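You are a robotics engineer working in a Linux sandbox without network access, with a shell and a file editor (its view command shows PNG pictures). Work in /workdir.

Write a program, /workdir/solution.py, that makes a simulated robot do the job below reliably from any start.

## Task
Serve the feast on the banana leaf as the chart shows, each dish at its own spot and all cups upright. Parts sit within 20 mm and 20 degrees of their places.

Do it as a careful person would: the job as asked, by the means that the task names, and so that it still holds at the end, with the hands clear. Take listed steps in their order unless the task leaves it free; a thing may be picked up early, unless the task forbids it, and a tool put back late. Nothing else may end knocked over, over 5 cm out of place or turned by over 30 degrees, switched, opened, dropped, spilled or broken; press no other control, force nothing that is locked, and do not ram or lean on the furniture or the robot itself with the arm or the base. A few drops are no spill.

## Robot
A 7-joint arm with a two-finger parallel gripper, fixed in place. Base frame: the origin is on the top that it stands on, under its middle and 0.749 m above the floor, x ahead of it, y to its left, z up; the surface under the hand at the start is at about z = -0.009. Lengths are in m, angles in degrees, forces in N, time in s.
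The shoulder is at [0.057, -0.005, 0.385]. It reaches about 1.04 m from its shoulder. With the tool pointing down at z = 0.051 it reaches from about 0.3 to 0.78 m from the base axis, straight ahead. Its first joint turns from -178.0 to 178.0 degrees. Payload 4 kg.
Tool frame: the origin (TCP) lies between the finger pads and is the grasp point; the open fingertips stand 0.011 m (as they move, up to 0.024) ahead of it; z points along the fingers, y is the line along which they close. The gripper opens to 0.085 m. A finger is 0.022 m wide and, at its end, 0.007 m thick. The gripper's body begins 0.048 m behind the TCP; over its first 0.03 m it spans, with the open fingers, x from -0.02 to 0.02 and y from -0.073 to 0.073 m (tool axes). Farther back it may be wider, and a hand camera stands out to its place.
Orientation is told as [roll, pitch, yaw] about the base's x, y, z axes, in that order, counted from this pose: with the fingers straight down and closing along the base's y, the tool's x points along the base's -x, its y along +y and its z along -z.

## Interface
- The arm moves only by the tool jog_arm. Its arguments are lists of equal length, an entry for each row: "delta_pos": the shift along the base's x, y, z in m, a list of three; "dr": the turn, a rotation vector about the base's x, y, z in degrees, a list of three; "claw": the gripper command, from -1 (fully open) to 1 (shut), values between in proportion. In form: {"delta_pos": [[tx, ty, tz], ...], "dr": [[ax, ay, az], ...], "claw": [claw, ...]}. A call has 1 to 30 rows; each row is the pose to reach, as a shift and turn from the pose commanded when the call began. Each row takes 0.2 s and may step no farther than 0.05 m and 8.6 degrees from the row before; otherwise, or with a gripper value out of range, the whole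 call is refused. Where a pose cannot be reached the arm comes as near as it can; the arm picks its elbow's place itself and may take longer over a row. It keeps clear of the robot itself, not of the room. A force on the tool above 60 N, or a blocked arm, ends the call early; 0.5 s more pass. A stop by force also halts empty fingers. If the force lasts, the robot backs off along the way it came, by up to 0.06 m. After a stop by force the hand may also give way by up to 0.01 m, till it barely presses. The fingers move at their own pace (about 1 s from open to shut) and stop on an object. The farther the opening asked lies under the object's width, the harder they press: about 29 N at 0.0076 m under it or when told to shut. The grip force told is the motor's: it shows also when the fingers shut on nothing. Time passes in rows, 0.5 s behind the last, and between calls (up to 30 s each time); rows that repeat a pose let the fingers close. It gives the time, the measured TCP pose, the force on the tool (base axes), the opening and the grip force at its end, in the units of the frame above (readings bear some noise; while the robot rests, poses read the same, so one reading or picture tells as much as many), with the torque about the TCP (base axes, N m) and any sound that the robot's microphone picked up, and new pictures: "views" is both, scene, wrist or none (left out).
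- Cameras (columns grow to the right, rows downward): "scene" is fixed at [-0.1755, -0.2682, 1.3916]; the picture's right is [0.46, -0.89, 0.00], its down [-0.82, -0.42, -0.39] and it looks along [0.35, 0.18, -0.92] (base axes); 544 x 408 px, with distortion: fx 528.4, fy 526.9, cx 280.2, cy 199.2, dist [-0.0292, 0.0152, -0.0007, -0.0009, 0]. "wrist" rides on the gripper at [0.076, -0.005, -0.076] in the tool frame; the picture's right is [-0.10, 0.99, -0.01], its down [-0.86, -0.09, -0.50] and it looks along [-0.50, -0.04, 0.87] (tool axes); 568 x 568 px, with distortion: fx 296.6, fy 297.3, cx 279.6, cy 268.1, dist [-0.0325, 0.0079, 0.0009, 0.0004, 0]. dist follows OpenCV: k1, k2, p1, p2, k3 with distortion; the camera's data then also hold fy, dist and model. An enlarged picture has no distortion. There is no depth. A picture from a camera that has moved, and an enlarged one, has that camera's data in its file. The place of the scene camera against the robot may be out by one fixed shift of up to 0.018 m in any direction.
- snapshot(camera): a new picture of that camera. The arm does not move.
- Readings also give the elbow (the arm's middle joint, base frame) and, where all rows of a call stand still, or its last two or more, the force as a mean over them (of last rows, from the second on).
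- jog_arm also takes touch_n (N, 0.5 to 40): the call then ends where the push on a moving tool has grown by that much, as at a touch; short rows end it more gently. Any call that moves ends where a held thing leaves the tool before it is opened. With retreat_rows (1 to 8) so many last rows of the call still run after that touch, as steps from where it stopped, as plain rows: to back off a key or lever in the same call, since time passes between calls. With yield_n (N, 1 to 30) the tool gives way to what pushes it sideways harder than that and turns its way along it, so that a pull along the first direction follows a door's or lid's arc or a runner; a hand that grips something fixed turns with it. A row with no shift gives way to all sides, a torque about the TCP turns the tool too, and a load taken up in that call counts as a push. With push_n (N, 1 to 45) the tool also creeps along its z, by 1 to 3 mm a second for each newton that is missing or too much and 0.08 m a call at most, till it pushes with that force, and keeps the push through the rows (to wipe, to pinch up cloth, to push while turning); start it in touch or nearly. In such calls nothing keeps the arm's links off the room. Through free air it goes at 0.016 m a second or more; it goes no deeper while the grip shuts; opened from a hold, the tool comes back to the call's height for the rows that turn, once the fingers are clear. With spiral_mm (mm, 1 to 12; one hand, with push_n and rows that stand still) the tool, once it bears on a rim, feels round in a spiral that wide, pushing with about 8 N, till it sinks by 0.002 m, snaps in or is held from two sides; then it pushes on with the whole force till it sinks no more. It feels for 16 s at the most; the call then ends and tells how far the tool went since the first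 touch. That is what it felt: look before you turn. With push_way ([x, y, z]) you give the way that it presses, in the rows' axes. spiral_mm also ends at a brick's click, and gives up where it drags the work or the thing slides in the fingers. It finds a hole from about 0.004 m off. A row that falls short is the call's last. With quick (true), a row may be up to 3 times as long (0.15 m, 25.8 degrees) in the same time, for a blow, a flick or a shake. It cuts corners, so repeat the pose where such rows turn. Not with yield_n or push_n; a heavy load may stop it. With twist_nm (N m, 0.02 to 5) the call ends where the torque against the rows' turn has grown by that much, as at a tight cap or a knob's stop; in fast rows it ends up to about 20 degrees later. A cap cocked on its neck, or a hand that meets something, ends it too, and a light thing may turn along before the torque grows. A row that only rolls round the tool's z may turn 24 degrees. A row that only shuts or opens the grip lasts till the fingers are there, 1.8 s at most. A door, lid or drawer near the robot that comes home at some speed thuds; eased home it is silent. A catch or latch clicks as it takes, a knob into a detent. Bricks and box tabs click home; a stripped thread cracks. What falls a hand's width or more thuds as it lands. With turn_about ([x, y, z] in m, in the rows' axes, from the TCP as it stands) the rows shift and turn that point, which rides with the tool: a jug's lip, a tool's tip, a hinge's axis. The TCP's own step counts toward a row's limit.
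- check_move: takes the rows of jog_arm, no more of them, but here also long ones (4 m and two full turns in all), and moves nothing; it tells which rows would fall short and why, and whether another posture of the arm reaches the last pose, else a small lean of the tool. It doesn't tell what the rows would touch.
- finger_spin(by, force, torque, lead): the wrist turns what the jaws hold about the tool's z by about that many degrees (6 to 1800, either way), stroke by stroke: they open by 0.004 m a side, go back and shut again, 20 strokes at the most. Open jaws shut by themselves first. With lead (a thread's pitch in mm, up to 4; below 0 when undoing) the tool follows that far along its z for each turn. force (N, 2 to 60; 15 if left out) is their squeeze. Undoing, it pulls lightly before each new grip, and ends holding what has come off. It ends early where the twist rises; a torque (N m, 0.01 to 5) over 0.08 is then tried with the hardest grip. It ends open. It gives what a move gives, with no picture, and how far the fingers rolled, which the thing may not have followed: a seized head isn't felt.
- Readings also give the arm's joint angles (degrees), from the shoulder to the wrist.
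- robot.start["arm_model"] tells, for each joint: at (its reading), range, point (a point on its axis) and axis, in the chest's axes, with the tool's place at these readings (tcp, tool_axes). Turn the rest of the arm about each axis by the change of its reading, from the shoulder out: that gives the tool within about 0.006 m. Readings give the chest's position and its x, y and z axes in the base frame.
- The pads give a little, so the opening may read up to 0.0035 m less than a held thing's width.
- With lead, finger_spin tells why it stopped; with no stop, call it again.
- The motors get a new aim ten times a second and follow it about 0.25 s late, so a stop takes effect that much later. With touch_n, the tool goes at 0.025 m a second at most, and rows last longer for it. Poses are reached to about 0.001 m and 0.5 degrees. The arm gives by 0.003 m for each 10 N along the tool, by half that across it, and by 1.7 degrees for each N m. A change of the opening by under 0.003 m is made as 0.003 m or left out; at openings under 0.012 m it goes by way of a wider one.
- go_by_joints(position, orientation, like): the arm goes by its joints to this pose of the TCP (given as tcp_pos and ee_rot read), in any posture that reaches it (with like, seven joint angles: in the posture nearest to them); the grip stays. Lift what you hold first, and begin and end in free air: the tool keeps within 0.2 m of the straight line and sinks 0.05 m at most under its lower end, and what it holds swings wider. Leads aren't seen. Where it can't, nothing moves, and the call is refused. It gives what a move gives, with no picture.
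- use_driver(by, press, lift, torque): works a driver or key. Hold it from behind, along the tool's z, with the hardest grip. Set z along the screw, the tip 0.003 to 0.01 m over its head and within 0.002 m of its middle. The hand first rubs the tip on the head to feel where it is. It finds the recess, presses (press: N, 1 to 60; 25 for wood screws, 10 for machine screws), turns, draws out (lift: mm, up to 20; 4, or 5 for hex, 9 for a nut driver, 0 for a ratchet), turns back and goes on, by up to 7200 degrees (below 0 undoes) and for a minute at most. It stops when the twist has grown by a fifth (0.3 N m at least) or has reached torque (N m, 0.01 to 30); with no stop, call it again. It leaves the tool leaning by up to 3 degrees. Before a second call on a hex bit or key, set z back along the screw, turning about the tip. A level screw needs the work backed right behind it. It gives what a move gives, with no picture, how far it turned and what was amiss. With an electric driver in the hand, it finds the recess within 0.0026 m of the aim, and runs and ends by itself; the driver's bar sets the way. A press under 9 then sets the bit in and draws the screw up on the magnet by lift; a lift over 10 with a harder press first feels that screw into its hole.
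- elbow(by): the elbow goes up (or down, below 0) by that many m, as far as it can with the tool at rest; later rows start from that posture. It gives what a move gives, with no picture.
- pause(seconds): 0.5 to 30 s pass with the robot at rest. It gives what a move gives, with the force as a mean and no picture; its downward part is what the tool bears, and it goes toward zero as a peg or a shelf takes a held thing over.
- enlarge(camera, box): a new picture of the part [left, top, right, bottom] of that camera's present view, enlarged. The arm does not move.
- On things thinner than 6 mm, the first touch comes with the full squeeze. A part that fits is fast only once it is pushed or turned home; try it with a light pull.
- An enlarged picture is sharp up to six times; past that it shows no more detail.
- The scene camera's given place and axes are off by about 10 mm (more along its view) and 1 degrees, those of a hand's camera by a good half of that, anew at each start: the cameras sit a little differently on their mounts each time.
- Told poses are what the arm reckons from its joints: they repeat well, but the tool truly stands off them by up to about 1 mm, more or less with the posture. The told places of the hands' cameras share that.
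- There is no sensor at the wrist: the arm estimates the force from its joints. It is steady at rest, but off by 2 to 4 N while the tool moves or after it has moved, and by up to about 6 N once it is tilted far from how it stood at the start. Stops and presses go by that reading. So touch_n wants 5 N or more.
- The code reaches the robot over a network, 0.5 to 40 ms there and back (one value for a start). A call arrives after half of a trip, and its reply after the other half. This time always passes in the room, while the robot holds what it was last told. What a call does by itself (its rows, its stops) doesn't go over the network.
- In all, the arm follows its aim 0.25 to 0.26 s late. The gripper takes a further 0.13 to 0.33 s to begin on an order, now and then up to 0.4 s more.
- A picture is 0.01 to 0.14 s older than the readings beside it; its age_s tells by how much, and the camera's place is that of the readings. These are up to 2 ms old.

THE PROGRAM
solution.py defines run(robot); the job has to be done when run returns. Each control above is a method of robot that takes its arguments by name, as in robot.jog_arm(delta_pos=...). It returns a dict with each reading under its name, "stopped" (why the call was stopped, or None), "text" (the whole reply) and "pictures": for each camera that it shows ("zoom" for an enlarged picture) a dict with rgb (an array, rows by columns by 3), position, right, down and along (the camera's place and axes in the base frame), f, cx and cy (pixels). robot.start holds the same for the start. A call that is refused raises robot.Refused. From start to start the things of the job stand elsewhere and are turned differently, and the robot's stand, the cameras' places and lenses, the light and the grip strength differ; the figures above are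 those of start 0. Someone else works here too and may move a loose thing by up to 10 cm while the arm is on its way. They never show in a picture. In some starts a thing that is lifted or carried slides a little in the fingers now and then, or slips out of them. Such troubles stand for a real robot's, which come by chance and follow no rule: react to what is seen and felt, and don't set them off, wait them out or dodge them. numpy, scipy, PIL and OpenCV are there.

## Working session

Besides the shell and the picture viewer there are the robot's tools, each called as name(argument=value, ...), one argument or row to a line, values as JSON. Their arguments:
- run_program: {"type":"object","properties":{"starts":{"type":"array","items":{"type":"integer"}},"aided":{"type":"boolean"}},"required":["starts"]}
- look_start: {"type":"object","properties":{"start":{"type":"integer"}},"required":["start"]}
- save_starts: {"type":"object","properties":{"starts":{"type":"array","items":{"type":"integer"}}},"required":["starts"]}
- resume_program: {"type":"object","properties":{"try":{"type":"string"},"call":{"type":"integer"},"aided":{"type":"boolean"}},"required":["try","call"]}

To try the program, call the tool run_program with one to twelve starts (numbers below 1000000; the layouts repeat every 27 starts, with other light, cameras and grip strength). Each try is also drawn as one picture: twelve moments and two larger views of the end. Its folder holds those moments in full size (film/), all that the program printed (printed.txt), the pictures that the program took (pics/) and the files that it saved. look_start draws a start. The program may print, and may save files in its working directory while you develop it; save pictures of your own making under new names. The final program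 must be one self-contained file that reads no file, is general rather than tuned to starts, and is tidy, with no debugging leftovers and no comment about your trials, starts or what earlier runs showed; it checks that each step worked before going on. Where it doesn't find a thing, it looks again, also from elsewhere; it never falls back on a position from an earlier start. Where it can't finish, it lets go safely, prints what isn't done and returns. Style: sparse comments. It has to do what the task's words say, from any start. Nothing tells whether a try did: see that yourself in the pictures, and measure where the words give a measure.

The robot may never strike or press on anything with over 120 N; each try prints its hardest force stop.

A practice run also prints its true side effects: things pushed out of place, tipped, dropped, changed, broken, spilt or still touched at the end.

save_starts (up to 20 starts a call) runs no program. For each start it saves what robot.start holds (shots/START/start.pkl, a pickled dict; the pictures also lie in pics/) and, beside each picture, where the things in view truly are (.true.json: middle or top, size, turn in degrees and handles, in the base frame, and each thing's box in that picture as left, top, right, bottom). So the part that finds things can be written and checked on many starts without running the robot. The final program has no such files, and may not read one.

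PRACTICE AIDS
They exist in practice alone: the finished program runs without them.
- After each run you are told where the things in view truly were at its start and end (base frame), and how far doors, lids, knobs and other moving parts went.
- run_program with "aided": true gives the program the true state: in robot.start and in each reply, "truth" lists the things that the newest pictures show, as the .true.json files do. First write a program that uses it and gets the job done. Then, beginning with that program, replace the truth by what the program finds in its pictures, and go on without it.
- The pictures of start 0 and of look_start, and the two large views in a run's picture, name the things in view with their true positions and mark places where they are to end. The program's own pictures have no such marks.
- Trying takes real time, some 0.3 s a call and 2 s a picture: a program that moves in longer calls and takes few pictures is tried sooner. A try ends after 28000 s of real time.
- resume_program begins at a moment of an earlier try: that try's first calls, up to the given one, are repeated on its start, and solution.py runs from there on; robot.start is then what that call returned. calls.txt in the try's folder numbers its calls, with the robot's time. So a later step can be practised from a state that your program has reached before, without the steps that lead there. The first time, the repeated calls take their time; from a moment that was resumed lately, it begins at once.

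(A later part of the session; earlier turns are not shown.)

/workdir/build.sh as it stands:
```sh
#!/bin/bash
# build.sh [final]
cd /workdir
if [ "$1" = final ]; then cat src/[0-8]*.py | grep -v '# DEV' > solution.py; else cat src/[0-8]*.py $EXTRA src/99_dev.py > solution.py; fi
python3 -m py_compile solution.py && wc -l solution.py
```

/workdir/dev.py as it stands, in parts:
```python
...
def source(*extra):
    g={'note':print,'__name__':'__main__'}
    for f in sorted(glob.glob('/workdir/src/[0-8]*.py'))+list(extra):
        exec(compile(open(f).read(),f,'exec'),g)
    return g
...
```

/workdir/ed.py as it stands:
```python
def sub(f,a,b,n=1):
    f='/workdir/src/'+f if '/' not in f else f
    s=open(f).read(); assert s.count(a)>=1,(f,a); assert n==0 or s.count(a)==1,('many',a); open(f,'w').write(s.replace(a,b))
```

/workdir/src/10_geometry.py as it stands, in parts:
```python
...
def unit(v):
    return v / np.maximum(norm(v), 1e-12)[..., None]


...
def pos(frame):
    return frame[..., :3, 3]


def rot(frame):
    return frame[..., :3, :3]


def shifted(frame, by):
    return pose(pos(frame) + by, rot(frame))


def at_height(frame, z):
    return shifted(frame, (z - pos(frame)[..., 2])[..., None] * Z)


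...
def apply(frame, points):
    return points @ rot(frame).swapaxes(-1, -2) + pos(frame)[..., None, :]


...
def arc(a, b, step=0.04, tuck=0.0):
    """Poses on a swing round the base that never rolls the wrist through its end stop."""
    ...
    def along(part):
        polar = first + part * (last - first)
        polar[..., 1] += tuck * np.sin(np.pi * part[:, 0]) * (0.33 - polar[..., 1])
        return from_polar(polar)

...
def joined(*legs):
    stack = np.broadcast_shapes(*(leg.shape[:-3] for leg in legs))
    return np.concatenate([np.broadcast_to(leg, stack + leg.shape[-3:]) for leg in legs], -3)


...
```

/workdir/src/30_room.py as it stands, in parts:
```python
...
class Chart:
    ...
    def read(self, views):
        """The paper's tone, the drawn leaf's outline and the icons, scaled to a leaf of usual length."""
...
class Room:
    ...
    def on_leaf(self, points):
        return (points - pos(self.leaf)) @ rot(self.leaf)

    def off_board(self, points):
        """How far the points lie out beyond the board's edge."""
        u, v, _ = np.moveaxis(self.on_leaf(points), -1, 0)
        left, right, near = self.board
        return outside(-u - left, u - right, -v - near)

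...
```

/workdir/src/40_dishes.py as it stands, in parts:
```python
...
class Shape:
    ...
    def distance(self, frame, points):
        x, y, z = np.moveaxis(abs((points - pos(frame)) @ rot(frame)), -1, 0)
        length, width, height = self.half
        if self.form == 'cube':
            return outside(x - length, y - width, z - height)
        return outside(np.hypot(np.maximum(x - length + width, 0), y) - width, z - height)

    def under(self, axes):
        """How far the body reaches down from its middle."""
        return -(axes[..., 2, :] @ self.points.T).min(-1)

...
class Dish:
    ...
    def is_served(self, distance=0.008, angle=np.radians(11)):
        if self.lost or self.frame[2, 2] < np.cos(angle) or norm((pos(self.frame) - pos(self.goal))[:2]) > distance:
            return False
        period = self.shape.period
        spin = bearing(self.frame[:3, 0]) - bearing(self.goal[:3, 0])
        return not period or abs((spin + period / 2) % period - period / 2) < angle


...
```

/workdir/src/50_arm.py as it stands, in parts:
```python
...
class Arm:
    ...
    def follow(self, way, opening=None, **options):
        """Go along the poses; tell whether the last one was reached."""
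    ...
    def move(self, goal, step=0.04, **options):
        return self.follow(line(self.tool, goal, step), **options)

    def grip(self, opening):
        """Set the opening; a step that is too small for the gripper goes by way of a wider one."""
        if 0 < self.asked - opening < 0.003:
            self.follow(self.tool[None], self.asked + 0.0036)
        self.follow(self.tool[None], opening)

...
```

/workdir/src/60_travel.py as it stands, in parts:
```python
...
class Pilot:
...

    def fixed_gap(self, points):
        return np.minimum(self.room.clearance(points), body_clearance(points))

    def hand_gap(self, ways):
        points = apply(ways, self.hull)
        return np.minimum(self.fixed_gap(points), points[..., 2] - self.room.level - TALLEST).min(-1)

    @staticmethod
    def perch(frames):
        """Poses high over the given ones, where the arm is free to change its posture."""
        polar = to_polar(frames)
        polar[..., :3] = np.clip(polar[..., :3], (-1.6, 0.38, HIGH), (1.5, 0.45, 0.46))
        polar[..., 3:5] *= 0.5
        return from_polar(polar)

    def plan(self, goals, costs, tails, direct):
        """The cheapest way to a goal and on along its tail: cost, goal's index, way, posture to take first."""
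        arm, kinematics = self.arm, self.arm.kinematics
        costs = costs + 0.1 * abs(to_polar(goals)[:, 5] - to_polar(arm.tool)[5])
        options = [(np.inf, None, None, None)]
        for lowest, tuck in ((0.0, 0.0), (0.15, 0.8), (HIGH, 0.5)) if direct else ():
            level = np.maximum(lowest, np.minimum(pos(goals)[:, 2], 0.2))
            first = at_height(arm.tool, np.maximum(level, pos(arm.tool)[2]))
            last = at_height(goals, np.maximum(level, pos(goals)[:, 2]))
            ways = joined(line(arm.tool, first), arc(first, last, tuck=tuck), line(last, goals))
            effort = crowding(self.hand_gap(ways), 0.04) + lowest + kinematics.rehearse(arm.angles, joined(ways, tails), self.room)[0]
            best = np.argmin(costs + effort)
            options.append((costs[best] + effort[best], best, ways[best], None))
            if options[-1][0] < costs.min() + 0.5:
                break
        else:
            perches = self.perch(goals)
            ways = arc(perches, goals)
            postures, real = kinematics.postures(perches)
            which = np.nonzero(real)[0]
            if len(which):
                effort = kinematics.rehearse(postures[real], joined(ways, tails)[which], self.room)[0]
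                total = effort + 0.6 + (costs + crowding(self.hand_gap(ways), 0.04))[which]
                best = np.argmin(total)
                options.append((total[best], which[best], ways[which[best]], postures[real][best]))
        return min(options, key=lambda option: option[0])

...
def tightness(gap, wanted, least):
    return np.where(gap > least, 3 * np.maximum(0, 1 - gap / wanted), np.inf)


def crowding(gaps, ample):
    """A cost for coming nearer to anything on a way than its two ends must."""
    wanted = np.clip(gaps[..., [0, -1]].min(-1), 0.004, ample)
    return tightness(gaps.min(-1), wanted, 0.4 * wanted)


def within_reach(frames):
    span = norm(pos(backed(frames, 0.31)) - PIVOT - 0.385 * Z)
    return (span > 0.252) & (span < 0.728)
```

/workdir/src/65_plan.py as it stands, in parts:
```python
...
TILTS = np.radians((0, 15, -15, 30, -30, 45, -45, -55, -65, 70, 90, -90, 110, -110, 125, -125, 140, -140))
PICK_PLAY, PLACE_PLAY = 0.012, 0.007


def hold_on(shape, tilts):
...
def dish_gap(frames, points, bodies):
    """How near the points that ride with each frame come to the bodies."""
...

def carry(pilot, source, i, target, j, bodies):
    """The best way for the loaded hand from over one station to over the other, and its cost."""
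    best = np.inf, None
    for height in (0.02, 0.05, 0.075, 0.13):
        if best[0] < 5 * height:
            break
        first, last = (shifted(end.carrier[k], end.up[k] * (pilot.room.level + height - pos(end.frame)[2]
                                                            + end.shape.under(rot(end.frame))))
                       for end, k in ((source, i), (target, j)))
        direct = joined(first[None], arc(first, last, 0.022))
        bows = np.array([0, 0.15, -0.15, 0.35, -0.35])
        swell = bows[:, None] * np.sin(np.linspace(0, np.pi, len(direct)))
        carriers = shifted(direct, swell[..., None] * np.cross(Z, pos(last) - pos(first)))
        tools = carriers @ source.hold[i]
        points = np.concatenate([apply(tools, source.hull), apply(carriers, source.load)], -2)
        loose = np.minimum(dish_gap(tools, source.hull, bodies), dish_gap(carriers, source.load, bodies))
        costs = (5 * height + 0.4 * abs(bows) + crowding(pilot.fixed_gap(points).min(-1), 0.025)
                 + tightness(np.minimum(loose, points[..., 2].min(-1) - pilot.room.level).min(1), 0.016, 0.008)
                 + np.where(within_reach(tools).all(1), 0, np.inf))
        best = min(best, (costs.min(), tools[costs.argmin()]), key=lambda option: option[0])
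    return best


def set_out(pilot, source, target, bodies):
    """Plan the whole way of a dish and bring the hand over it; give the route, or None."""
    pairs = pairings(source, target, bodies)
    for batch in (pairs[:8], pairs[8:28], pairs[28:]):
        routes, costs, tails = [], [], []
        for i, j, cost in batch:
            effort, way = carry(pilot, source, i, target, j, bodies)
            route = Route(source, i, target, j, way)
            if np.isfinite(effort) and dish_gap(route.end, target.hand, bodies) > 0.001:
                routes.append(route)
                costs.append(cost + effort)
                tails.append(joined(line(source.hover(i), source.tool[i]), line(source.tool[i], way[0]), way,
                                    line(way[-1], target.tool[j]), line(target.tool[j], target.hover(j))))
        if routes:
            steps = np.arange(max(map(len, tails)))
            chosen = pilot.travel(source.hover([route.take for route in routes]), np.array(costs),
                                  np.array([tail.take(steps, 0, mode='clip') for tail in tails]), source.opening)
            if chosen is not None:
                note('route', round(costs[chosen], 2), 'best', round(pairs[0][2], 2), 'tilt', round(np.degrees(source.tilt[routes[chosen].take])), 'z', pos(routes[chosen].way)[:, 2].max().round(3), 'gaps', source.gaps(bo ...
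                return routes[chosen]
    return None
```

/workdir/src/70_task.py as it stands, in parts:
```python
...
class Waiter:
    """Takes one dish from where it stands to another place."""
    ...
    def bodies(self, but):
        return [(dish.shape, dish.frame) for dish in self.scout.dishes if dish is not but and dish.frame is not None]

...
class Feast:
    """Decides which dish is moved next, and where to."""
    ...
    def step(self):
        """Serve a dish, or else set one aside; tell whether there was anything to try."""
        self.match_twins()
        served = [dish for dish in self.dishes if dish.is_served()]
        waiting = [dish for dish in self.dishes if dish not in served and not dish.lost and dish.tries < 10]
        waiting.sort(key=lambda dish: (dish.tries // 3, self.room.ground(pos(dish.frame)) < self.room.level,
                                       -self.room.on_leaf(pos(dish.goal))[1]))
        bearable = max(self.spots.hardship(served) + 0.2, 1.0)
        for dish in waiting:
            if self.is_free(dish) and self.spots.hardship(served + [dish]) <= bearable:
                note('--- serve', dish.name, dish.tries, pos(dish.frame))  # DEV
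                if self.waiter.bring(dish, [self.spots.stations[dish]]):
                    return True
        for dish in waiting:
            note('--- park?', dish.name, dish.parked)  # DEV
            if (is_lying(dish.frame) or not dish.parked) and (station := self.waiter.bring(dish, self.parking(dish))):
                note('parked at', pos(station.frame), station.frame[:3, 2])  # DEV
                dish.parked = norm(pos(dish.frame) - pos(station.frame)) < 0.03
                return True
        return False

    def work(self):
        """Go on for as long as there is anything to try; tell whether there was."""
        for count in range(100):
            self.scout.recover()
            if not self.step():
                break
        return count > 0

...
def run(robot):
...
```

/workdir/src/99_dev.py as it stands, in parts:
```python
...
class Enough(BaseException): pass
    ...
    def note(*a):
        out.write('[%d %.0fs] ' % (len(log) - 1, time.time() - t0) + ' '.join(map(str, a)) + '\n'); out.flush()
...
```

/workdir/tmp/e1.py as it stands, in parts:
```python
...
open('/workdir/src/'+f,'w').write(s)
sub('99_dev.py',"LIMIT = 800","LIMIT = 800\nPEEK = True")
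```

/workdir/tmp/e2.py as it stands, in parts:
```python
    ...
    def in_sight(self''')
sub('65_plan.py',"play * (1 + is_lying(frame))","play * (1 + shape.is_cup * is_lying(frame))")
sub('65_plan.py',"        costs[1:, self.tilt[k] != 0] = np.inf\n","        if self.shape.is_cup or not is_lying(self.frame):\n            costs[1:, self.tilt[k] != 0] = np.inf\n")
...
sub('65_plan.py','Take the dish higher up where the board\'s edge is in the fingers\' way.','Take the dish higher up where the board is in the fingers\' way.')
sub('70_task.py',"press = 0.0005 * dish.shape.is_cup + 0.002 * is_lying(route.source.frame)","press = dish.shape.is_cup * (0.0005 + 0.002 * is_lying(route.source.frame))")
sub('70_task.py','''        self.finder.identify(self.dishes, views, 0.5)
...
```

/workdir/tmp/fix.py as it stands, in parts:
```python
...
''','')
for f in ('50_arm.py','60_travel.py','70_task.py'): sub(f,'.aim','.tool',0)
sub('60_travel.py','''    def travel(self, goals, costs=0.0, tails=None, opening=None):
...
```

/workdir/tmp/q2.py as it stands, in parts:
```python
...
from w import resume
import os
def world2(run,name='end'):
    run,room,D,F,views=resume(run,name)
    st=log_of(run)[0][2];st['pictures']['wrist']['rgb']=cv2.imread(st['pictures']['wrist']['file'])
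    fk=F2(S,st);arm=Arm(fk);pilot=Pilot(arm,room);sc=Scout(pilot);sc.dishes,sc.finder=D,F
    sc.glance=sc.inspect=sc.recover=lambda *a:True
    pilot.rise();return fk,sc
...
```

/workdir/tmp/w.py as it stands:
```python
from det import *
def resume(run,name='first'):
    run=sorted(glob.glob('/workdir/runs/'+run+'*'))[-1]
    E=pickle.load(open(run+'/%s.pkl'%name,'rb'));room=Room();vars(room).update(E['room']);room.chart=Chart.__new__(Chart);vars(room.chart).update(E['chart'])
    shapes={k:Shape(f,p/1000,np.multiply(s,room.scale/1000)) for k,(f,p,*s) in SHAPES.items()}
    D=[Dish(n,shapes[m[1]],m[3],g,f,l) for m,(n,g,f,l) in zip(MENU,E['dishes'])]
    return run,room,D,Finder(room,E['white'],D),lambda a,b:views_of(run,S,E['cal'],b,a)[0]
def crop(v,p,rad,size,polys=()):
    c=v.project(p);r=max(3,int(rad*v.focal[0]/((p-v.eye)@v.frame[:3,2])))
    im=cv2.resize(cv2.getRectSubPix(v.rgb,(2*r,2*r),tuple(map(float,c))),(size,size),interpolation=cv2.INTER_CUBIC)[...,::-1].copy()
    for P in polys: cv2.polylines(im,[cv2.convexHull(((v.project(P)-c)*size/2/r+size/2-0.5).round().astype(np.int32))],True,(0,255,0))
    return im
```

run_program(
  starts=[218,241,237,238,239,242,217],
  aided=true,
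)

```text
start 218: the program ran to its end; ended at 885 s after 348 calls; force stops 0; side effects: none; picture: runs/028_start218/film.png
truly, at the start (base frame, m): thoran cup middle [0.521, -0.171, 0.017], turned 115.0 degrees; curd relish cup middle [0.303, 0.339, 0.019], turned -13.0 degrees; beetroot relish cup middle [0.522, 0.1, 0.019], turned -87.0 degrees; avial cup middle [0.054, 0.313, 0.017], turned -25.0 degrees; pumpkin curry cup middle [0.7, 0.038, 0.017], turned 59.0 degrees; ginger pickle cup middle [-0.056, 0.324, 0.015], turned 18.0 degrees; mango pickle cup middle [0.585, -0.072, 0.015], turned 110.0 degrees; lime pickle cup middle [-0.005, 0.36, 0.015], turned 61.0 degrees; jaggery payasam tumbler middle [0.182, 0.406, 0.03], turned 5.0 degrees; milk payasam tumbler middle [0.423, 0.065, 0.031], turned 156.0 degrees; red rice mound middle [0.169, 0.472, 0.021], turned 43.0 degrees; red rice mound middle [0.326, 0.209, 0.023], turned -132.0 degrees; small pappadam middle [0.141, 0.343, 0.012], turned -18.0 degrees; rice fritter middle [0.433, -0.033, 0.017], turned -165.0 degrees; jaggery banana chunk middle [0.112, 0.429, 0.012], turned -171.0 degrees; small banana middle [0.536, 0.001, 0.016], turned -142.0 degrees
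truly, at the end (base frame, m): thoran cup middle [0.48, 0.14, 0.019], turned 151.0 degrees; curd relish cup middle [0.402, 0.239, 0.019], turned -25.0 degrees; beetroot relish cup middle [0.441, 0.189, 0.019], turned -75.0 degrees; avial cup middle [0.52, 0.09, 0.019], turned -110.0 degrees; fried bean cup middle [0.429, 0.098, 0.019], turned -160.0 degrees; pumpkin curry cup middle [0.469, 0.049, 0.019], turned 68.0 degrees; ginger pickle cup middle [0.312, 0.316, 0.016], turned -73.0 degrees; mango pickle cup middle [0.364, 0.283, 0.016], turned 154.0 degrees; lime pickle cup middle [0.321, 0.25, 0.016], turned -60.0 degrees; jaggery payasam tumbler middle [0.388, -0.014, 0.031], turned -59.0 degrees; milk payasam tumbler middle [0.349, 0.034, 0.031], turned 154.0 degrees; red rice mound middle [0.28, 0.158, 0.023], turned -3.0 degrees; red rice mound middle [0.324, 0.105, 0.023], turned -143.0 degrees; small pappadam middle [0.225, 0.198, 0.014], turned -36.0 degrees; rice fritter middle [0.365, 0.171, 0.018], turned -137.0 degrees; jaggery banana chunk middle [0.26, 0.319, 0.014], turned 129.0 degrees
The feast is served.

start 241: the program ran to its end; ended at 900 s after 376 calls; force stops 0; side effects: none; picture: runs/028_start241/film.png
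truly, at the start (base frame, m): curd relish cup middle [0.276, 0.214, 0.023], turned 142.0 degrees; beetroot relish cup middle [0.447, 0.336, 0.023], turned -57.0 degrees; avial cup middle [0.498, -0.275, 0.023], turned -107.0 degrees; fried bean cup middle [0.167, 0.232, 0.023], turned -87.0 degrees; pumpkin curry cup middle [0.387, 0.235, 0.023], turned -107.0 degrees; ginger pickle cup middle [0.305, -0.357, 0.02], turned -93.0 degrees; mango pickle cup middle [0.362, 0.3, 0.02], turned 10.0 degrees; lime pickle cup middle [0.487, -0.418, 0.02], turned 75.0 degrees; jaggery payasam tumbler middle [0.39, 0.102, 0.038], turned -64.0 degrees; milk payasam tumbler middle [0.446, -0.456, 0.036], turned 105.0 degrees; red rice mound middle [0.242, 0.323, 0.026], turned 57.0 degrees; red rice mound middle [0.324, -0.454, 0.026], turned 91.0 degrees; small pappadam middle [0.298, -0.122, 0.019], turned 72.0 degrees; rice fritter middle [0.169, 0.326, 0.022], turned -102.0 degrees; jaggery banana chunk middle [0.078, 0.283, 0.006], turned 11.0 degrees; small banana middle [0.405, -0.257, 0.022], turned -73.0 degrees
truly, at the end (base frame, m): thoran cup middle [0.443, -0.129, 0.025], turned -178.0 degrees; curd relish cup middle [0.43, 0.006, 0.025], turned 93.0 degrees; beetroot relish cup middle [0.437, -0.061, 0.025], turned -110.0 degrees; avial cup middle [0.451, -0.196, 0.025], turned -106.0 degrees; fried bean cup middle [0.374, -0.136, 0.025], turned -166.0 degrees; pumpkin curry cup middle [0.38, -0.203, 0.025], turned -169.0 degrees; ginger pickle cup middle [0.398, 0.124, 0.022], turned -12.0 degrees; mango pickle cup middle [0.423, 0.07, 0.022], turned -26.0 degrees; lime pickle cup middle [0.364, 0.062, 0.022], turned 71.0 degrees; jaggery payasam tumbler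 middle [0.27, -0.215, 0.038], turned -122.0 degrees; milk payasam tumbler middle [0.263, -0.146, 0.038], turned 123.0 degrees; red rice mound middle [0.273, 0.003, 0.028], turned 25.0 degrees; red rice mound middle [0.281, -0.07, 0.028], turned 136.0 degrees; small pappadam middle [0.248, 0.073, 0.019], turned 120.0 degrees; rice fritter middle [0.359, -0.035, 0.024], turned 172.0 degrees; jaggery banana chunk middle [0.349, 0.16, 0.019], turned -85.0 degrees
The feast is served.

start 237: the program ran to its end; ended at 729 s after 292 calls; force stops 0; side effects: none; picture: runs/028_start237/film.png
truly, at the start (base frame, m): thoran cup middle [0.33, 0.116, 0.028], turned -114.0 degrees; curd relish cup middle [0.493, -0.392, 0.026], turned -91.0 degrees; beetroot relish cup middle [0.448, 0.154, 0.026], turned -93.0 degrees; avial cup middle [0.544, -0.311, 0.026], turned 128.0 degrees; fried bean cup middle [0.403, 0.213, 0.026], turned 116.0 degrees; pumpkin curry cup middle [0.326, 0.234, 0.026], turned 124.0 degrees; ginger pickle cup middle [0.337, 0.306, 0.023], turned 61.0 degrees; mango pickle cup middle [0.406, -0.408, 0.023], turned -51.0 degrees; lime pickle cup middle [0.176, 0.278, 0.023], turned 148.0 degrees; jaggery payasam tumbler middle [0.226, 0.255, 0.039], turned 13.0 degrees; red rice mound middle [0.419, 0.017, 0.031], turned -118.0 degrees; red rice mound middle [0.333, -0.44, 0.029], turned 72.0 degrees; jaggery banana chunk middle [0.468, 0.241, 0.02], turned -114.0 degrees; jaggery banana chunk middle [0.415, -0.499, 0.02], turned -13.0 degrees; small banana middle [0.377, -0.341, 0.024], turned 16.0 degrees; feast chart middle [0.593, -0.073, 0.137], turned -89.0 degrees
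truly, at the end (base frame, m): thoran cup middle [0.459, -0.184, 0.028], turned 178.0 degrees; curd relish cup middle [0.455, -0.054, 0.028], turned -55.0 degrees; beetroot relish cup middle [0.458, -0.119, 0.028], turned -156.0 degrees; avial cup middle [0.459, -0.252, 0.028], turned 89.0 degrees; fried bean cup middle [0.39, -0.187, 0.028], turned 54.0 degrees; pumpkin curry cup middle [0.39, -0.253, 0.028], turned 24.0 degrees; ginger pickle cup middle [0.434, 0.065, 0.025], turned 24.0 degrees; mango pickle cup middle [0.455, 0.008, 0.025], turned -1.0 degrees; lime pickle cup middle [0.396, 0.007, 0.025], turned 171.0 degrees; jaggery payasam tumbler middle [0.284, -0.255, 0.041], turned -89.0 degrees; milk payasam tumbler middle [0.282, -0.188, 0.041], turned -106.0 degrees; red rice mound middle [0.305, -0.043, 0.031], turned -135.0 degrees; red rice mound middle [0.305, -0.113, 0.031], turned 102.0 degrees; small pappadam middle [0.285, 0.028, 0.022], turned -119.0 degrees; rice fritter middle [0.383, -0.087, 0.027], turned -156.0 degrees; jaggery banana chunk middle [0.391, 0.103, 0.022], turned -86.0 degrees
The feast is served.

start 238: the program ran to its end; ended at 735 s after 288 calls; force stops 0; side effects: none; picture: runs/028_start238/film.png
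truly, at the start (base frame, m): thoran cup middle [0.43, 0.04, 0.024], turned 48.0 degrees; curd relish cup middle [0.55, 0.014, 0.024], turned -27.0 degrees; beetroot relish cup middle [0.274, -0.358, 0.027], turned 139.0 degrees; avial cup middle [0.067, -0.43, 0.024], turned -110.0 degrees; fried bean cup middle [0.387, 0.094, 0.024], turned -68.0 degrees; pumpkin curry cup middle [-0.024, -0.32, 0.024], turned -141.0 degrees; ginger pickle cup middle [0.529, 0.132, 0.021], turned -114.0 degrees; mango pickle cup middle [0.457, 0.206, 0.021], turned 173.0 degrees; lime pickle cup middle [0.085, -0.491, 0.021], turned 127.0 degrees; jaggery payasam tumbler middle [-0.012, -0.458, 0.038], turned -138.0 degrees; milk payasam tumbler middle [0.494, 0.088, 0.038], turned 14.0 degrees; red rice mound middle [0.671, 0.041, 0.028], turned 151.0 degrees; red rice mound middle [0.422, -0.181, 0.03], turned 175.0 degrees; small pappadam middle [0.15, -0.236, 0.021], turned -96.0 degrees; rice fritter middle [0.087, -0.344, 0.023], turned -93.0 degrees; jaggery banana chunk middle [0.405, 0.256, 0.007], turned 83.0 degrees
truly, at the end (base frame, m): thoran cup middle [0.3, -0.347, 0.026], turned -40.0 degrees; curd relish cup middle [0.389, -0.244, 0.026], turned -52.0 degrees; beetroot relish cup middle [0.345, -0.297, 0.026], turned 157.0 degrees; avial cup middle [0.256, -0.4, 0.026], turned -7.0 degrees; fried bean cup middle [0.251, -0.303, 0.026], turned -147.0 degrees; pumpkin curry cup middle [0.206, -0.353, 0.026], turned -106.0 degrees; ginger pickle cup middle [0.452, -0.14, 0.023], turned -68.0 degrees; mango pickle cup middle [0.43, -0.197, 0.023], turned 157.0 degrees; lime pickle cup middle [0.385, -0.158, 0.023], turned -164.0 degrees; jaggery payasam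 tumbler middle [0.118, -0.281, 0.04], turned -119.0 degrees; milk payasam tumbler middle [0.163, -0.23, 0.04], turned -63.0 degrees; red rice mound middle [0.279, -0.132, 0.03], turned 161.0 degrees; red rice mound middle [0.233, -0.188, 0.03], turned 152.0 degrees; small pappadam middle [0.311, -0.066, 0.021], turned -48.0 degrees; rice fritter middle [0.31, -0.222, 0.025], turned -44.0 degrees; jaggery banana chunk middle [0.446, -0.081, 0.02], turned -41.0 degrees
The feast is served.

start 239: the program ran to its end; ended at 804 s after 325 calls; force stops 0; side effects: none; picture: runs/028_start239/film.png
truly, at the start (base frame, m): thoran cup middle [0.28, 0.276, 0.022], turned 70.0 degrees; curd relish cup middle [0.303, 0.184, 0.022], turned 170.0 degrees; beetroot relish cup middle [0.525, -0.313, 0.022], turned -87.0 degrees; avial cup middle [0.355, 0.274, 0.022], turned -160.0 degrees; fried bean cup middle [0.403, 0.213, 0.022], turned 68.0 degrees; pumpkin curry cup middle [0.3, -0.394, 0.022], turned 17.0 degrees; ginger pickle cup middle [0.413, -0.409, 0.019], turned -30.0 degrees; mango pickle cup middle [0.272, -0.286, 0.021], turned -110.0 degrees; lime pickle cup middle [0.166, 0.309, 0.019], turned 139.0 degrees; jaggery payasam tumbler middle [0.344, -0.463, 0.035], turned 57.0 degrees; milk payasam tumbler middle [0.428, 0.346, 0.035], turned 19.0 degrees; red rice mound middle [0.389, 0.09, 0.027], turned 16.0 degrees; red rice mound middle [0.179, -0.318, 0.025], turned 169.0 degrees; small pappadam middle [0.164, -0.233, 0.016], turned 66.0 degrees; rice fritter middle [0.201, 0.226, 0.021], turned -156.0 degrees; jaggery banana chunk middle [0.344, 0.35, 0.016], turned -2.0 degrees
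truly, at the end (base frame, m): thoran cup middle [0.438, -0.167, 0.024], turned -1.0 degrees; curd relish cup middle [0.432, -0.032, 0.024], turned 100.0 degrees; beetroot relish cup middle [0.434, -0.099, 0.024], turned -75.0 degrees; avial cup middle [0.44, -0.236, 0.024], turned 82.0 degrees; fried bean cup middle [0.366, -0.17, 0.024], turned 9.0 degrees; pumpkin curry cup middle [0.37, -0.241, 0.024], turned 46.0 degrees; ginger pickle cup middle [0.404, 0.09, 0.021], turned 68.0 degrees; mango pickle cup middle [0.429, 0.034, 0.021], turned -67.0 degrees; lime pickle cup middle [0.368, 0.031, 0.021], turned 66.0 degrees; jaggery payasam tumbler middle [0.258, -0.245, 0.037], turned 56.0 degrees; milk payasam tumbler middle [0.254, -0.176, 0.037], turned -73.0 degrees; red rice mound middle [0.274, -0.024, 0.027], turned -15.0 degrees; red rice mound middle [0.276, -0.096, 0.027], turned -179.0 degrees; small pappadam middle [0.251, 0.048, 0.018], turned 150.0 degrees; rice fritter middle [0.357, -0.068, 0.023], turned 135.0 degrees; jaggery banana chunk middle [0.358, 0.129, 0.018], turned 3.0 degrees
The feast is served.

start 242: the program ran to its end; ended at 797 s after 319 calls; force stops 0; side effects: none; picture: runs/028_start242/film.png
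truly, at the start (base frame, m): thoran cup middle [0.315, 0.194, 0.025], turned -130.0 degrees; curd relish cup middle [0.438, 0.08, 0.027], turned 88.0 degrees; beetroot relish cup middle [0.329, 0.29, 0.025], turned -13.0 degrees; avial cup middle [0.11, -0.331, 0.025], turned -153.0 degrees; fried bean cup middle [0.479, -0.342, 0.025], turned -138.0 degrees; pumpkin curry cup middle [0.226, -0.402, 0.025], turned 34.0 degrees; ginger pickle cup middle [0.226, 0.25, 0.022], turned 21.0 degrees; mango pickle cup middle [0.207, -0.272, 0.024], turned 32.0 degrees; lime pickle cup middle [0.3, -0.444, 0.022], turned 65.0 degrees; jaggery payasam tumbler middle [0.477, 0.299, 0.038], turned -174.0 degrees; milk payasam tumbler middle [0.395, -0.455, 0.038], turned -7.0 degrees; red rice mound middle [0.398, 0.268, 0.029], turned 139.0 degrees; red rice mound middle [0.322, 0.082, 0.031], turned 159.0 degrees; small pappadam middle [0.078, -0.453, 0.013], turned -62.0 degrees; rice fritter middle [0.469, 0.223, 0.024], turned -127.0 degrees; jaggery banana chunk middle [0.252, -0.502, 0.019], turned -40.0 degrees
truly, at the end (base frame, m): thoran cup middle [0.405, -0.204, 0.027], turned 179.0 degrees; curd relish cup middle [0.415, -0.069, 0.027], turned 50.0 degrees; beetroot relish cup middle [0.409, -0.138, 0.027], turned -75.0 degrees; avial cup middle [0.399, -0.272, 0.027], turned 149.0 degrees; fried bean cup middle [0.334, -0.199, 0.027], turned 174.0 degrees; pumpkin curry cup middle [0.329, -0.267, 0.027], turned 54.0 degrees; ginger pickle cup middle [0.404, 0.054, 0.024], turned -32.0 degrees; mango pickle cup middle [0.42, -0.005, 0.024], turned 117.0 degrees; lime pickle cup middle [0.36, 0.001, 0.024], turned 121.0 degrees; jaggery payasam tumbler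 middle [0.216, -0.258, 0.04], turned 86.0 degrees; milk payasam tumbler middle [0.221, -0.191, 0.04], turned -1.0 degrees; red rice mound middle [0.254, -0.115, 0.031], turned 69.0 degrees; red rice mound middle [0.26, -0.043, 0.031], turned 134.0 degrees; small pappadam middle [0.247, 0.032, 0.021], turned 23.0 degrees; rice fritter middle [0.338, -0.094, 0.026], turned -176.0 degrees; jaggery banana chunk middle [0.363, 0.1, 0.021], turned -4.0 degrees
The feast is served.

start 217: the program ran to its end; ended at 816 s after 318 calls; force stops 0; side effects: none; picture: runs/028_start217/film.png
truly, at the start (base frame, m): thoran cup middle [0.257, -0.3, 0.023], turned 129.0 degrees; curd relish cup middle [0.415, 0.243, 0.025], turned -131.0 degrees; beetroot relish cup middle [0.565, -0.195, 0.023], turned -19.0 degrees; avial cup middle [0.302, 0.307, 0.023], turned -33.0 degrees; fried bean cup middle [0.497, 0.426, 0.023], turned -77.0 degrees; pumpkin curry cup middle [0.465, -0.345, 0.023], turned 126.0 degrees; ginger pickle cup middle [0.256, 0.418, 0.02], turned 33.0 degrees; mango pickle cup middle [0.323, -0.147, 0.022], turned -59.0 degrees; lime pickle cup middle [0.365, -0.331, 0.02], turned 141.0 degrees; jaggery payasam tumbler middle [0.341, 0.39, 0.036], turned 66.0 degrees; milk payasam tumbler middle [0.115, -0.164, 0.019], turned -83.0 degrees; red rice mound middle [0.206, 0.302, 0.026], turned -76.0 degrees; red rice mound middle [0.383, 0.137, 0.028], turned -15.0 degrees; small pappadam middle [0.248, -0.217, 0.018], turned -140.0 degrees; rice fritter middle [0.334, 0.235, 0.024], turned -35.0 degrees; jaggery banana chunk middle [0.452, 0.519, 0.006], turned 38.0 degrees
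truly, at the end (base frame, m): thoran cup middle [0.454, -0.056, 0.025], turned -167.0 degrees; curd relish cup middle [0.451, 0.071, 0.025], turned -156.0 degrees; beetroot relish cup middle [0.455, 0.006, 0.025], turned -35.0 degrees; avial cup middle [0.459, -0.121, 0.025], turned -105.0 degrees; fried bean cup middle [0.391, -0.06, 0.025], turned -120.0 degrees; pumpkin curry cup middle [0.392, -0.124, 0.025], turned 156.0 degrees; ginger pickle cup middle [0.429, 0.185, 0.022], turned -1.0 degrees; mango pickle cup middle [0.449, 0.131, 0.022], turned -7.0 degrees; lime pickle cup middle [0.394, 0.128, 0.022], turned -150.0 degrees; jaggery payasam tumbler middle [0.285, -0.126, 0.037], turned -13.0 degrees; milk payasam tumbler middle [0.285, -0.061, 0.037], turned -4.0 degrees; red rice mound middle [0.305, 0.08, 0.028], turned -130.0 degrees; red rice mound middle [0.307, 0.011, 0.028], turned -42.0 degrees; small pappadam middle [0.285, 0.147, 0.02], turned -58.0 degrees; rice fritter middle [0.382, 0.038, 0.024], turned -65.0 degrees; jaggery banana chunk middle [0.388, 0.221, 0.019], turned 2.0 degrees
The feast is served.
```

```bash
cd /workdir && python3 ev.py 028; grep -E 'face' runs/028*/dev.txt | cut -c6-120; grep -v -E 'peek|travel|found' runs/028_start241/dev.txt | tail -32 | cut -c1-170
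```

```text
028_start217 319 calls 816.2 s {'held': 19, 'no route': 2, 'parked at': 1}
    mm 3.5 banana* | tilt 0.0 thoran | yaw 1.0 chunk* | The feast is served.
028_start218 349 calls 885.0 s {'held': 20, 'recover': 1, 'no route': 1, 'parked at': 1}
    mm 5.2 ginger | tilt 180.0 chunk | yaw 0.6 chunk | The feast is served.
028_start237 293 calls 728.7 s {'held': 18}
    mm 1.8 thoran | tilt 0.0 thoran | yaw 0.4 banana* | The feast is served.
028_start238 289 calls 734.5 s {'held': 18}
    mm 3.5 beans | tilt 0.0 thoran | yaw 0.5 chunk | The feast is served.
028_start239 326 calls 804.0 s {'held': 20, 'CARRY STOP': 1, 'SLIPPED': 1, 'recover': 2}
    mm 3.7 banana | tilt 0.0 thoran | yaw 0.8 banana | The feast is served.
028_start241 377 calls 900.2 s {'held': 20, 'PICK FAILED': 1, 'recover': 1, 'no route': 1, 'parked at': 1}
    mm 2.1 banana | tilt 0.0 thoran | yaw 0.1 chunk | The feast is served.
028_start242 320 calls 797.2 s {'held': 20, 'CARRY STOP': 1, 'SLIPPED': 1, 'recover': 1}
    mm 1.9 fritter | tilt 0.0 thoran | yaw 1.0 chunk | The feast is served.
028_start217/dev.txt:[315 771s] face 0.0008 0.0007 [ 0.0272 -0.0044  0.9996]
028_start217/dev.txt:[317 775s] face 0.0008 0.0009 [0.0269 0.0029 0.9996]
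028_start218/dev.txt:[302 717s] face 0.0009 0.0008 [0.0482 0.0024 0.9988]
028_start218/dev.txt:[304 721s] face 0.0009 -0.0008 [ 0.0264 -0.0353  0.999 ]
028_start218/dev.txt:[345 830s] face 0.0009 0.0009 [0.0455 0.0023 0.999 ]
028_start218/dev.txt:[347 835s] face 0.0009 0.0009 [ 0.0266 -0.0333  0.9991]
028_start237/dev.txt:[289 684s] face 0.0007 0.0008 [-0.0127 -0.0027  0.9999]
028_start237/dev.txt:[291 689s] face 0.001 0.0009 [-0.015  -0.0032  0.9999]
028_start238/dev.txt:[285 707s] face 0.0007 0.0009 [-0.0173 -0.0128  0.9998]
028_start238/dev.txt:[287 712s] face 0.0009 0.0006 [-0.0173 -0.011   0.9998]
028_start239/dev.txt:[322 754s] face 0.0012 0.0011 [-0.0073  0.0159  0.9998]
028_start239/dev.txt:[324 759s] face 0.0009 0.0009 [0.0089 0.0179 0.9998]
028_start241/dev.txt:[330 738s] face -0.0012 0.0005 [0.0155 0.0227 0.9996]
028_start241/dev.txt:[333 744s] face 0.0005 0.0005 [0.0221 0.0203 0.9995]
028_start241/dev.txt:[373 841s] face 0.0009 0.0009 [ 0.021  -0.0142  0.9997]
028_start241/dev.txt:[375 846s] face 0.0007 0.0004 [-0.0073 -0.023   0.9997]
028_start242/dev.txt:[316 763s] face 0.0008 0.001 [-0.0213  0.0146  0.9997]
028_start242/dev.txt:[318 769s] face 0.0008 0.0006 [0.0006 0.029  0.9996]
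[280 606s] route 0.82 best 0.53 tilt 15 z 0.084 gaps [1.] [0.0175]
[283 612s] feel False [ 0.0002 -0.0004 -0.0008] [-0.9, 0.0, 1.0] 0.2
[285 616s] held rice 0.0574 0.0509 0.0536 12.0
[287 625s] feel False [-0.0001 -0.0002 -0.0003] [-0.5, -0.6, 1.8] 12.7
[291 631s] --- serve rice 0 [ 0.3248 -0.4528  0.0259]
[292 635s] route 0.77 best 0.46 tilt 15 z 0.084 gaps [1.] [0.0186]
[295 640s] feel False [-0.0002  0.0009 -0.0008] [0.1, 0.1, 2.4] 0.0
[298 646s] held rice 0.0574 0.0509 0.0524 6.2
[300 657s] feel False [-0.0001 -0.0003 -0.0002] [-0.3, -0.4, 3.2] 6.6
[304 663s] --- serve milk payasam 0 [ 0.4476 -0.4564  0.0357]
[305 667s] route 0.81 best 0.43 tilt 15 z 0.124 gaps [1.] [0.0207]
[308 671s] feel False [-0.0002 -0.0004 -0.0006] [-0.9, -0.1, 2.2] 0.2
[310 675s] held milk payasam 0.0479 0.0429 0.0464 24.3
[312 686s] feel False [-0.0005  0.0006 -0.0004] [0.6, 1.1, 0.2] 24.3
[330 738s] face -0.0012 0.0005 [0.0155 0.0227 0.9996]
[333 744s] face 0.0005 0.0005 [0.0221 0.0203 0.9995]
[333 744s] --- serve chunk 2 [0.3495 0.1624 0.0192]
[333 744s] no route chunk
[333 744s] --- park? chunk False
[334 749s] route 0.42 best 0.26 tilt 90 z 0.06 gaps [0.0085] [1.]
[337 754s] feel False [-0.0002 -0.0001 -0.    ] [0.2, -1.1, 1.9] 0.0
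[339 757s] held chunk 0.0204 0.0164 0.0196 18.7
[341 762s] feel False [ 0.0001  0.0002 -0.    ] [0.7, -1.1, 1.5] 18.6
[345 768s] parked at [0.3373 0.2767 0.0172] [-0.7063  0.7079  0.    ]
[345 768s] --- serve chunk 3 [0.3379 0.2759 0.0172]
[348 772s] route 4.04 best 3.79 tilt 45 z 0.089 gaps [1.] [0.0079]
[351 777s] feel False [ 0.0002  0.0007 -0.0003] [-1.1, -1.7, 2.4] 0.1
[353 780s] held chunk 0.0204 0.0164 0.0196 19.4
[355 791s] feel False [-0.0002 -0.0007  0.001 ] [-0.6, -1.1, 5.0] 18.9
[373 841s] face 0.0009 0.0009 [ 0.021  -0.0142  0.9997]
[375 846s] face 0.0007 0.0004 [-0.0073 -0.023   0.9997]
[376 847s] end cpu 74.617797713
```

```bash
cd /workdir/tmp && cat > q4.py <<'EOF'
from q2 import *
def go4(run):
    N=[];S['PEEK']=False;S['note']=lambda *a:N.append(' '.join(map(str,a)))
    fk,sc=world2(run,'first');w=Waiter(sc);t0=time.time();fe=Feast(sc,w);E=[]
    tr=w.transfer
    def transfer(dish,route):
        c=pos(route.way@np.linalg.inv(route.source.hold[route.take]))
        g=np.min([s.distance(f,c*(1,1,0)+pos(f)*Z) for s,f in w.bodies(dish)],0)
        E.append((len(c),(g<dish.shape.half[1]).sum(),(g<0.3*dish.shape.half[1]).sum(),(c[:,2].max()-dish.shape.half[2]-sc.room.level)))
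        tr(dish,route)
    w.transfer=transfer
    fe.work();E=np.array(E)
    return run[-3:],len(E),E[:,0].sum(),E[:,1].sum()/E[:,0].sum(),E[:,2].sum()/E[:,0].sum(),E[:,3].mean(),sum(not d.is_served() for d in sc.dishes),time.time()-t0,max(float(n.split()[1]) for n in N if n.startswith('route'))
if __name__=='__main__':
    from multiprocessing import Pool
    cv2.setNumThreads(0);A=[]
    for l in Pool(2).imap(go4,[os.path.basename(r) for r in sorted(glob.glob('/workdir/runs/'+(sys.argv[1] if sys.argv[1:] else '027')+'*'))]): print(l[0],np.round(l[1:],3).tolist(),flush=True);A.append(l[1:])
    print(np.mean(A,0).round(3).tolist())
EOF
OMP_NUM_THREADS=1 timeout 570 python3 q4.py
```

```text
220 [18.0, 360.0, 0.439, 0.253, 0.055, 0.0, 19.746, 1.39]
221 [18.0, 368.0, 0.321, 0.149, 0.048, 0.0, 20.941, 1.06]
222 [18.0, 351.0, 0.365, 0.211, 0.045, 0.0, 19.075, 1.65]
223 [18.0, 374.0, 0.302, 0.15, 0.052, 0.0, 20.22, 2.03]
224 [18.0, 351.0, 0.464, 0.242, 0.047, 0.0, 20.108, 2.34]
226 [18.0, 357.0, 0.412, 0.216, 0.051, 0.0, 19.803, 1.24]
228 [18.0, 334.0, 0.266, 0.135, 0.048, 0.0, 19.697, 2.74]
231 [18.0, 354.0, 0.342, 0.201, 0.046, 0.0, 18.386, 2.23]
232 [18.0, 382.0, 0.348, 0.215, 0.046, 0.0, 20.155, 0.89]
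233 [18.0, 325.0, 0.271, 0.16, 0.043, 0.0, 19.064, 1.21]
234 [18.0, 349.0, 0.352, 0.178, 0.048, 0.0, 18.473, 2.0]
235 [18.0, 389.0, 0.386, 0.19, 0.05, 0.0, 19.575, 1.11]
[18.0, 357.833, 0.356, 0.192, 0.048, 0.0, 19.604, 1.658]
```

```bash
cd /workdir && cp -r src tmp/src_028 && cat > tmp/e3.py <<'EOF'
import sys; sys.path.insert(0,'/workdir')
from ed import sub
f='/workdir/src/65_plan.py'
s=open(f).read()
a=s.index("def carry("); b=s.index("def set_out")
s=s[:a]+'''def thread(costs):
    """The cheapest lane for each row of a table of costs, starting and ending in the middle one."""
    swerve = abs(LANES[:, None] - LANES)
    length = np.where(swerve < 1.5 * STRIDE, STRIDE + 0.4 * swerve ** 2 / STRIDE, np.inf)
    track, choices = [len(LANES) // 2], []
    total = np.where(LANES == 0, 0, np.inf)
    for row in costs[:0:-1]:
        options = total + length * row
        total = options.min(1)
        choices.append(options.argmin(1))
    for choice in choices[::-1]:
        track.append(choice[track[-1]])
    return np.arange(len(track)), track


def carry(pilot, source, i, target, j, bodies, caution):
    """The cost and the way from over one station to over the other: low, and round the dishes rather than over."""
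    room, best = pilot.room, (np.inf, None)
    for height in (0.02, 0.05, 0.075, 0.13):
        if best[0] < 10 * height:
            break
        first, last = (shifted(end.carrier[k], end.up[k] * (room.level + height - pos(end.frame)[2]
                                                            + end.shape.under(rot(end.frame))))
                       for end, k in ((source, i), (target, j)))
        direct = joined(first[None], arc(first, last, STRIDE))
        carriers = shifted(direct[:, None], np.outer(LANES, unit(np.cross(Z, pos(last) - pos(first)))))
        tools = carriers @ source.hold[i]
        points = np.concatenate([apply(tools, source.hull), apply(carriers, source.load)], -2, dtype=np.float32)
        fixed = pilot.fixed_gap(points).min(-1)
        loose = np.min([dish_gap(tools, source.hull, bodies), dish_gap(carriers, source.load, bodies),
                        points[..., 2].min(-1) - room.level], 0)
        costs = (crowding(fixed, fixed[:, len(LANES) // 2], 0.025) + tightness(loose, 0.016, 0.008)
                 + np.where(within_reach(tools), 0, np.inf))
        beside = np.min([shape.distance(frame, pos(at_height(carriers, pos(frame)[2]))) for shape, frame in bodies], 0)
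        risk = (np.clip(0.5 + (source.shape.radius - beside) / 0.02, 0, 1)
                + np.clip(room.off_board(pos(carriers)) / 0.06 + 0.3, 0, 1))
        track = thread(1 + 10 * costs + caution * risk)
        cost = 10 * height + costs[track].max() + 0.005 * caution * risk[track].sum()
        best = min(best, (cost, tools[track]), key=lambda option: option[0])
    return best


'''+s[b:]
open(f,'w').write(s)
sub('65_plan.py',"PICK_PLAY, PLACE_PLAY = 0.012, 0.007\n","PICK_PLAY, PLACE_PLAY = 0.012, 0.007\nSTRIDE, LANES = 0.018, 0.012 * np.arange(-11, 12)\n")
sub('65_plan.py',"for batch in (pairs[:8], pairs[8:28], pairs[28:]):","for batch, caution in ((pairs[:6], 8), (pairs[:24], 0), (pairs[24:], 0)):")
sub('65_plan.py',"carry(pilot, source, i, target, j, bodies)\n","carry(pilot, source, i, target, j, bodies, caution)\n")
sub('60_travel.py','''def crowding(gaps, ample):
    """A cost for coming nearer to anything on a way than its two ends must."""
    wanted = np.clip(gaps[..., [0, -1]].min(-1), 0.004, ample)
    return tightness(gaps.min(-1), wanted, 0.4 * wanted)
''','''def crowding(gaps, along, ample):
    """A cost for gaps that are narrower than those at the two ends of a way must be."""
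    wanted = np.clip(along[..., [0, -1]].min(-1), 0.004, ample)
    return tightness(gaps, wanted, 0.4 * wanted)
''')
sub('60_travel.py',"crowding(self.hand_gap(ways), 0.04)","self.closeness(ways)",0)
sub('60_travel.py','''    @staticmethod
    def perch''','''    def closeness(self, ways):
        gaps = self.hand_gap(ways)
        return crowding(gaps.min(-1), gaps, 0.04)

    @staticmethod
    def perch''')
EOF
python3 tmp/e3.py && ./build.sh && cd tmp && OMP_NUM_THREADS=1 timeout 570 python3 q4.py 027_start22
```

```text
1906 solution.py
220 [18.0, 405.0, 0.133, 0.047, 0.043, 0.0, 38.791, 2.29]
221 [18.0, 441.0, 0.1, 0.029, 0.047, 0.0, 43.454, 1.82]
222 [18.0, 406.0, 0.111, 0.025, 0.037, 0.0, 38.901, 1.82]
223 [18.0, 435.0, 0.057, 0.014, 0.049, 0.0, 39.923, 2.55]
224 [18.0, 422.0, 0.09, 0.033, 0.043, 0.0, 39.535, 2.55]
226 [18.0, 425.0, 0.068, 0.024, 0.047, 0.0, 38.611, 1.63]
228 [18.0, 397.0, 0.058, 0.018, 0.046, 0.0, 36.135, 2.99]
[18.0, 418.714, 0.088, 0.027, 0.045, 0.0, 39.336, 2.236]
```

```bash
cd /workdir && python3 - <<'EOF'
from ed import sub
sub('99_dev.py',"\nimport os\nKK = float(os.environ.get('KK', 0))","")
EOF
cd tmp && sed -i "s/N=\[\];S\['PEEK'\]=False;/N=[];S['PEEK']=False;S['KK']=float(os.environ.get('KK',0));/" q4.py && for k in 0.5 1.2; do KK=$k OMP_NUM_THREADS=1 timeout 280 python3 q4.py 027_start22 2>&1 | tail -1; done
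```

```text
[18.0, 421.429, 0.101, 0.031, 0.041, 0.0, 39.506, 2.236]
[18.0, 421.857, 0.107, 0.031, 0.042, 0.0, 38.575, 2.209]
```

```bash
cd /workdir && python3 - <<'EOF'
from ed import sub
sub('70_task.py',"KK * abs(self.room.on_leaf(pos(dish.frame))[0]) - self.room.on_leaf(pos(dish.goal))[1]))","-self.room.on_leaf(pos(dish.goal))[1]))")
EOF
cat > tmp/x7.py <<'EOF'


# stress test: lets go of some dishes in mid-carry, mostly over other dishes
_transfer, _along, _carry = Waiter.transfer, Waiter.carry_along, carry
STRESS = dict(done=set(), rng=None, P=0.3)
def carry(pilot, source, i, target, j, bodies, caution):
    return _carry(pilot, source, i, target, j, bodies, 0)
def transfer(self, dish, route):
    if STRESS['rng'] is None: STRESS['rng'] = np.random.default_rng(int(abs(self.room.level) * 1e9))
    STRESS['now'] = None
    if dish not in STRESS['done'] and STRESS['rng'].random() < STRESS['P']: STRESS['now'] = dish, route
    STRESS['done'].add(dish)
    _transfer(self, dish, route)
def along(self, shape, way):
    if not STRESS.get('now'): return _along(self, shape, way)
    (dish, route), STRESS['now'], arm = STRESS['now'], None, self.arm
    c = pos(route.way @ np.linalg.inv(route.source.hold[route.take]))
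    g = np.min([s.distance(f, c * (1, 1, 0) + pos(f) * Z) for s, f in self.bodies(dish)], 0)
    p = 0.02 + (g < 0.7 * shape.half[1])
    k = STRESS['rng'].choice(len(c), p=p / p.sum())
    asked = arm.asked
    arm.follow(way[:len(way) - len(c) + k + 1])
    arm.grip(shape.width + 0.02); arm.grip(shape.width + 0.02)
    arm.move(shifted(arm.tool, 0.03 * Z))
    note('DROP', dish.name, round(g[k], 3), c[k])
    return False
Waiter.transfer, Waiter.carry_along = transfer, along
EOF
EXTRA=tmp/x7.py ./build.sh
```

```text
1933 solution.py
```

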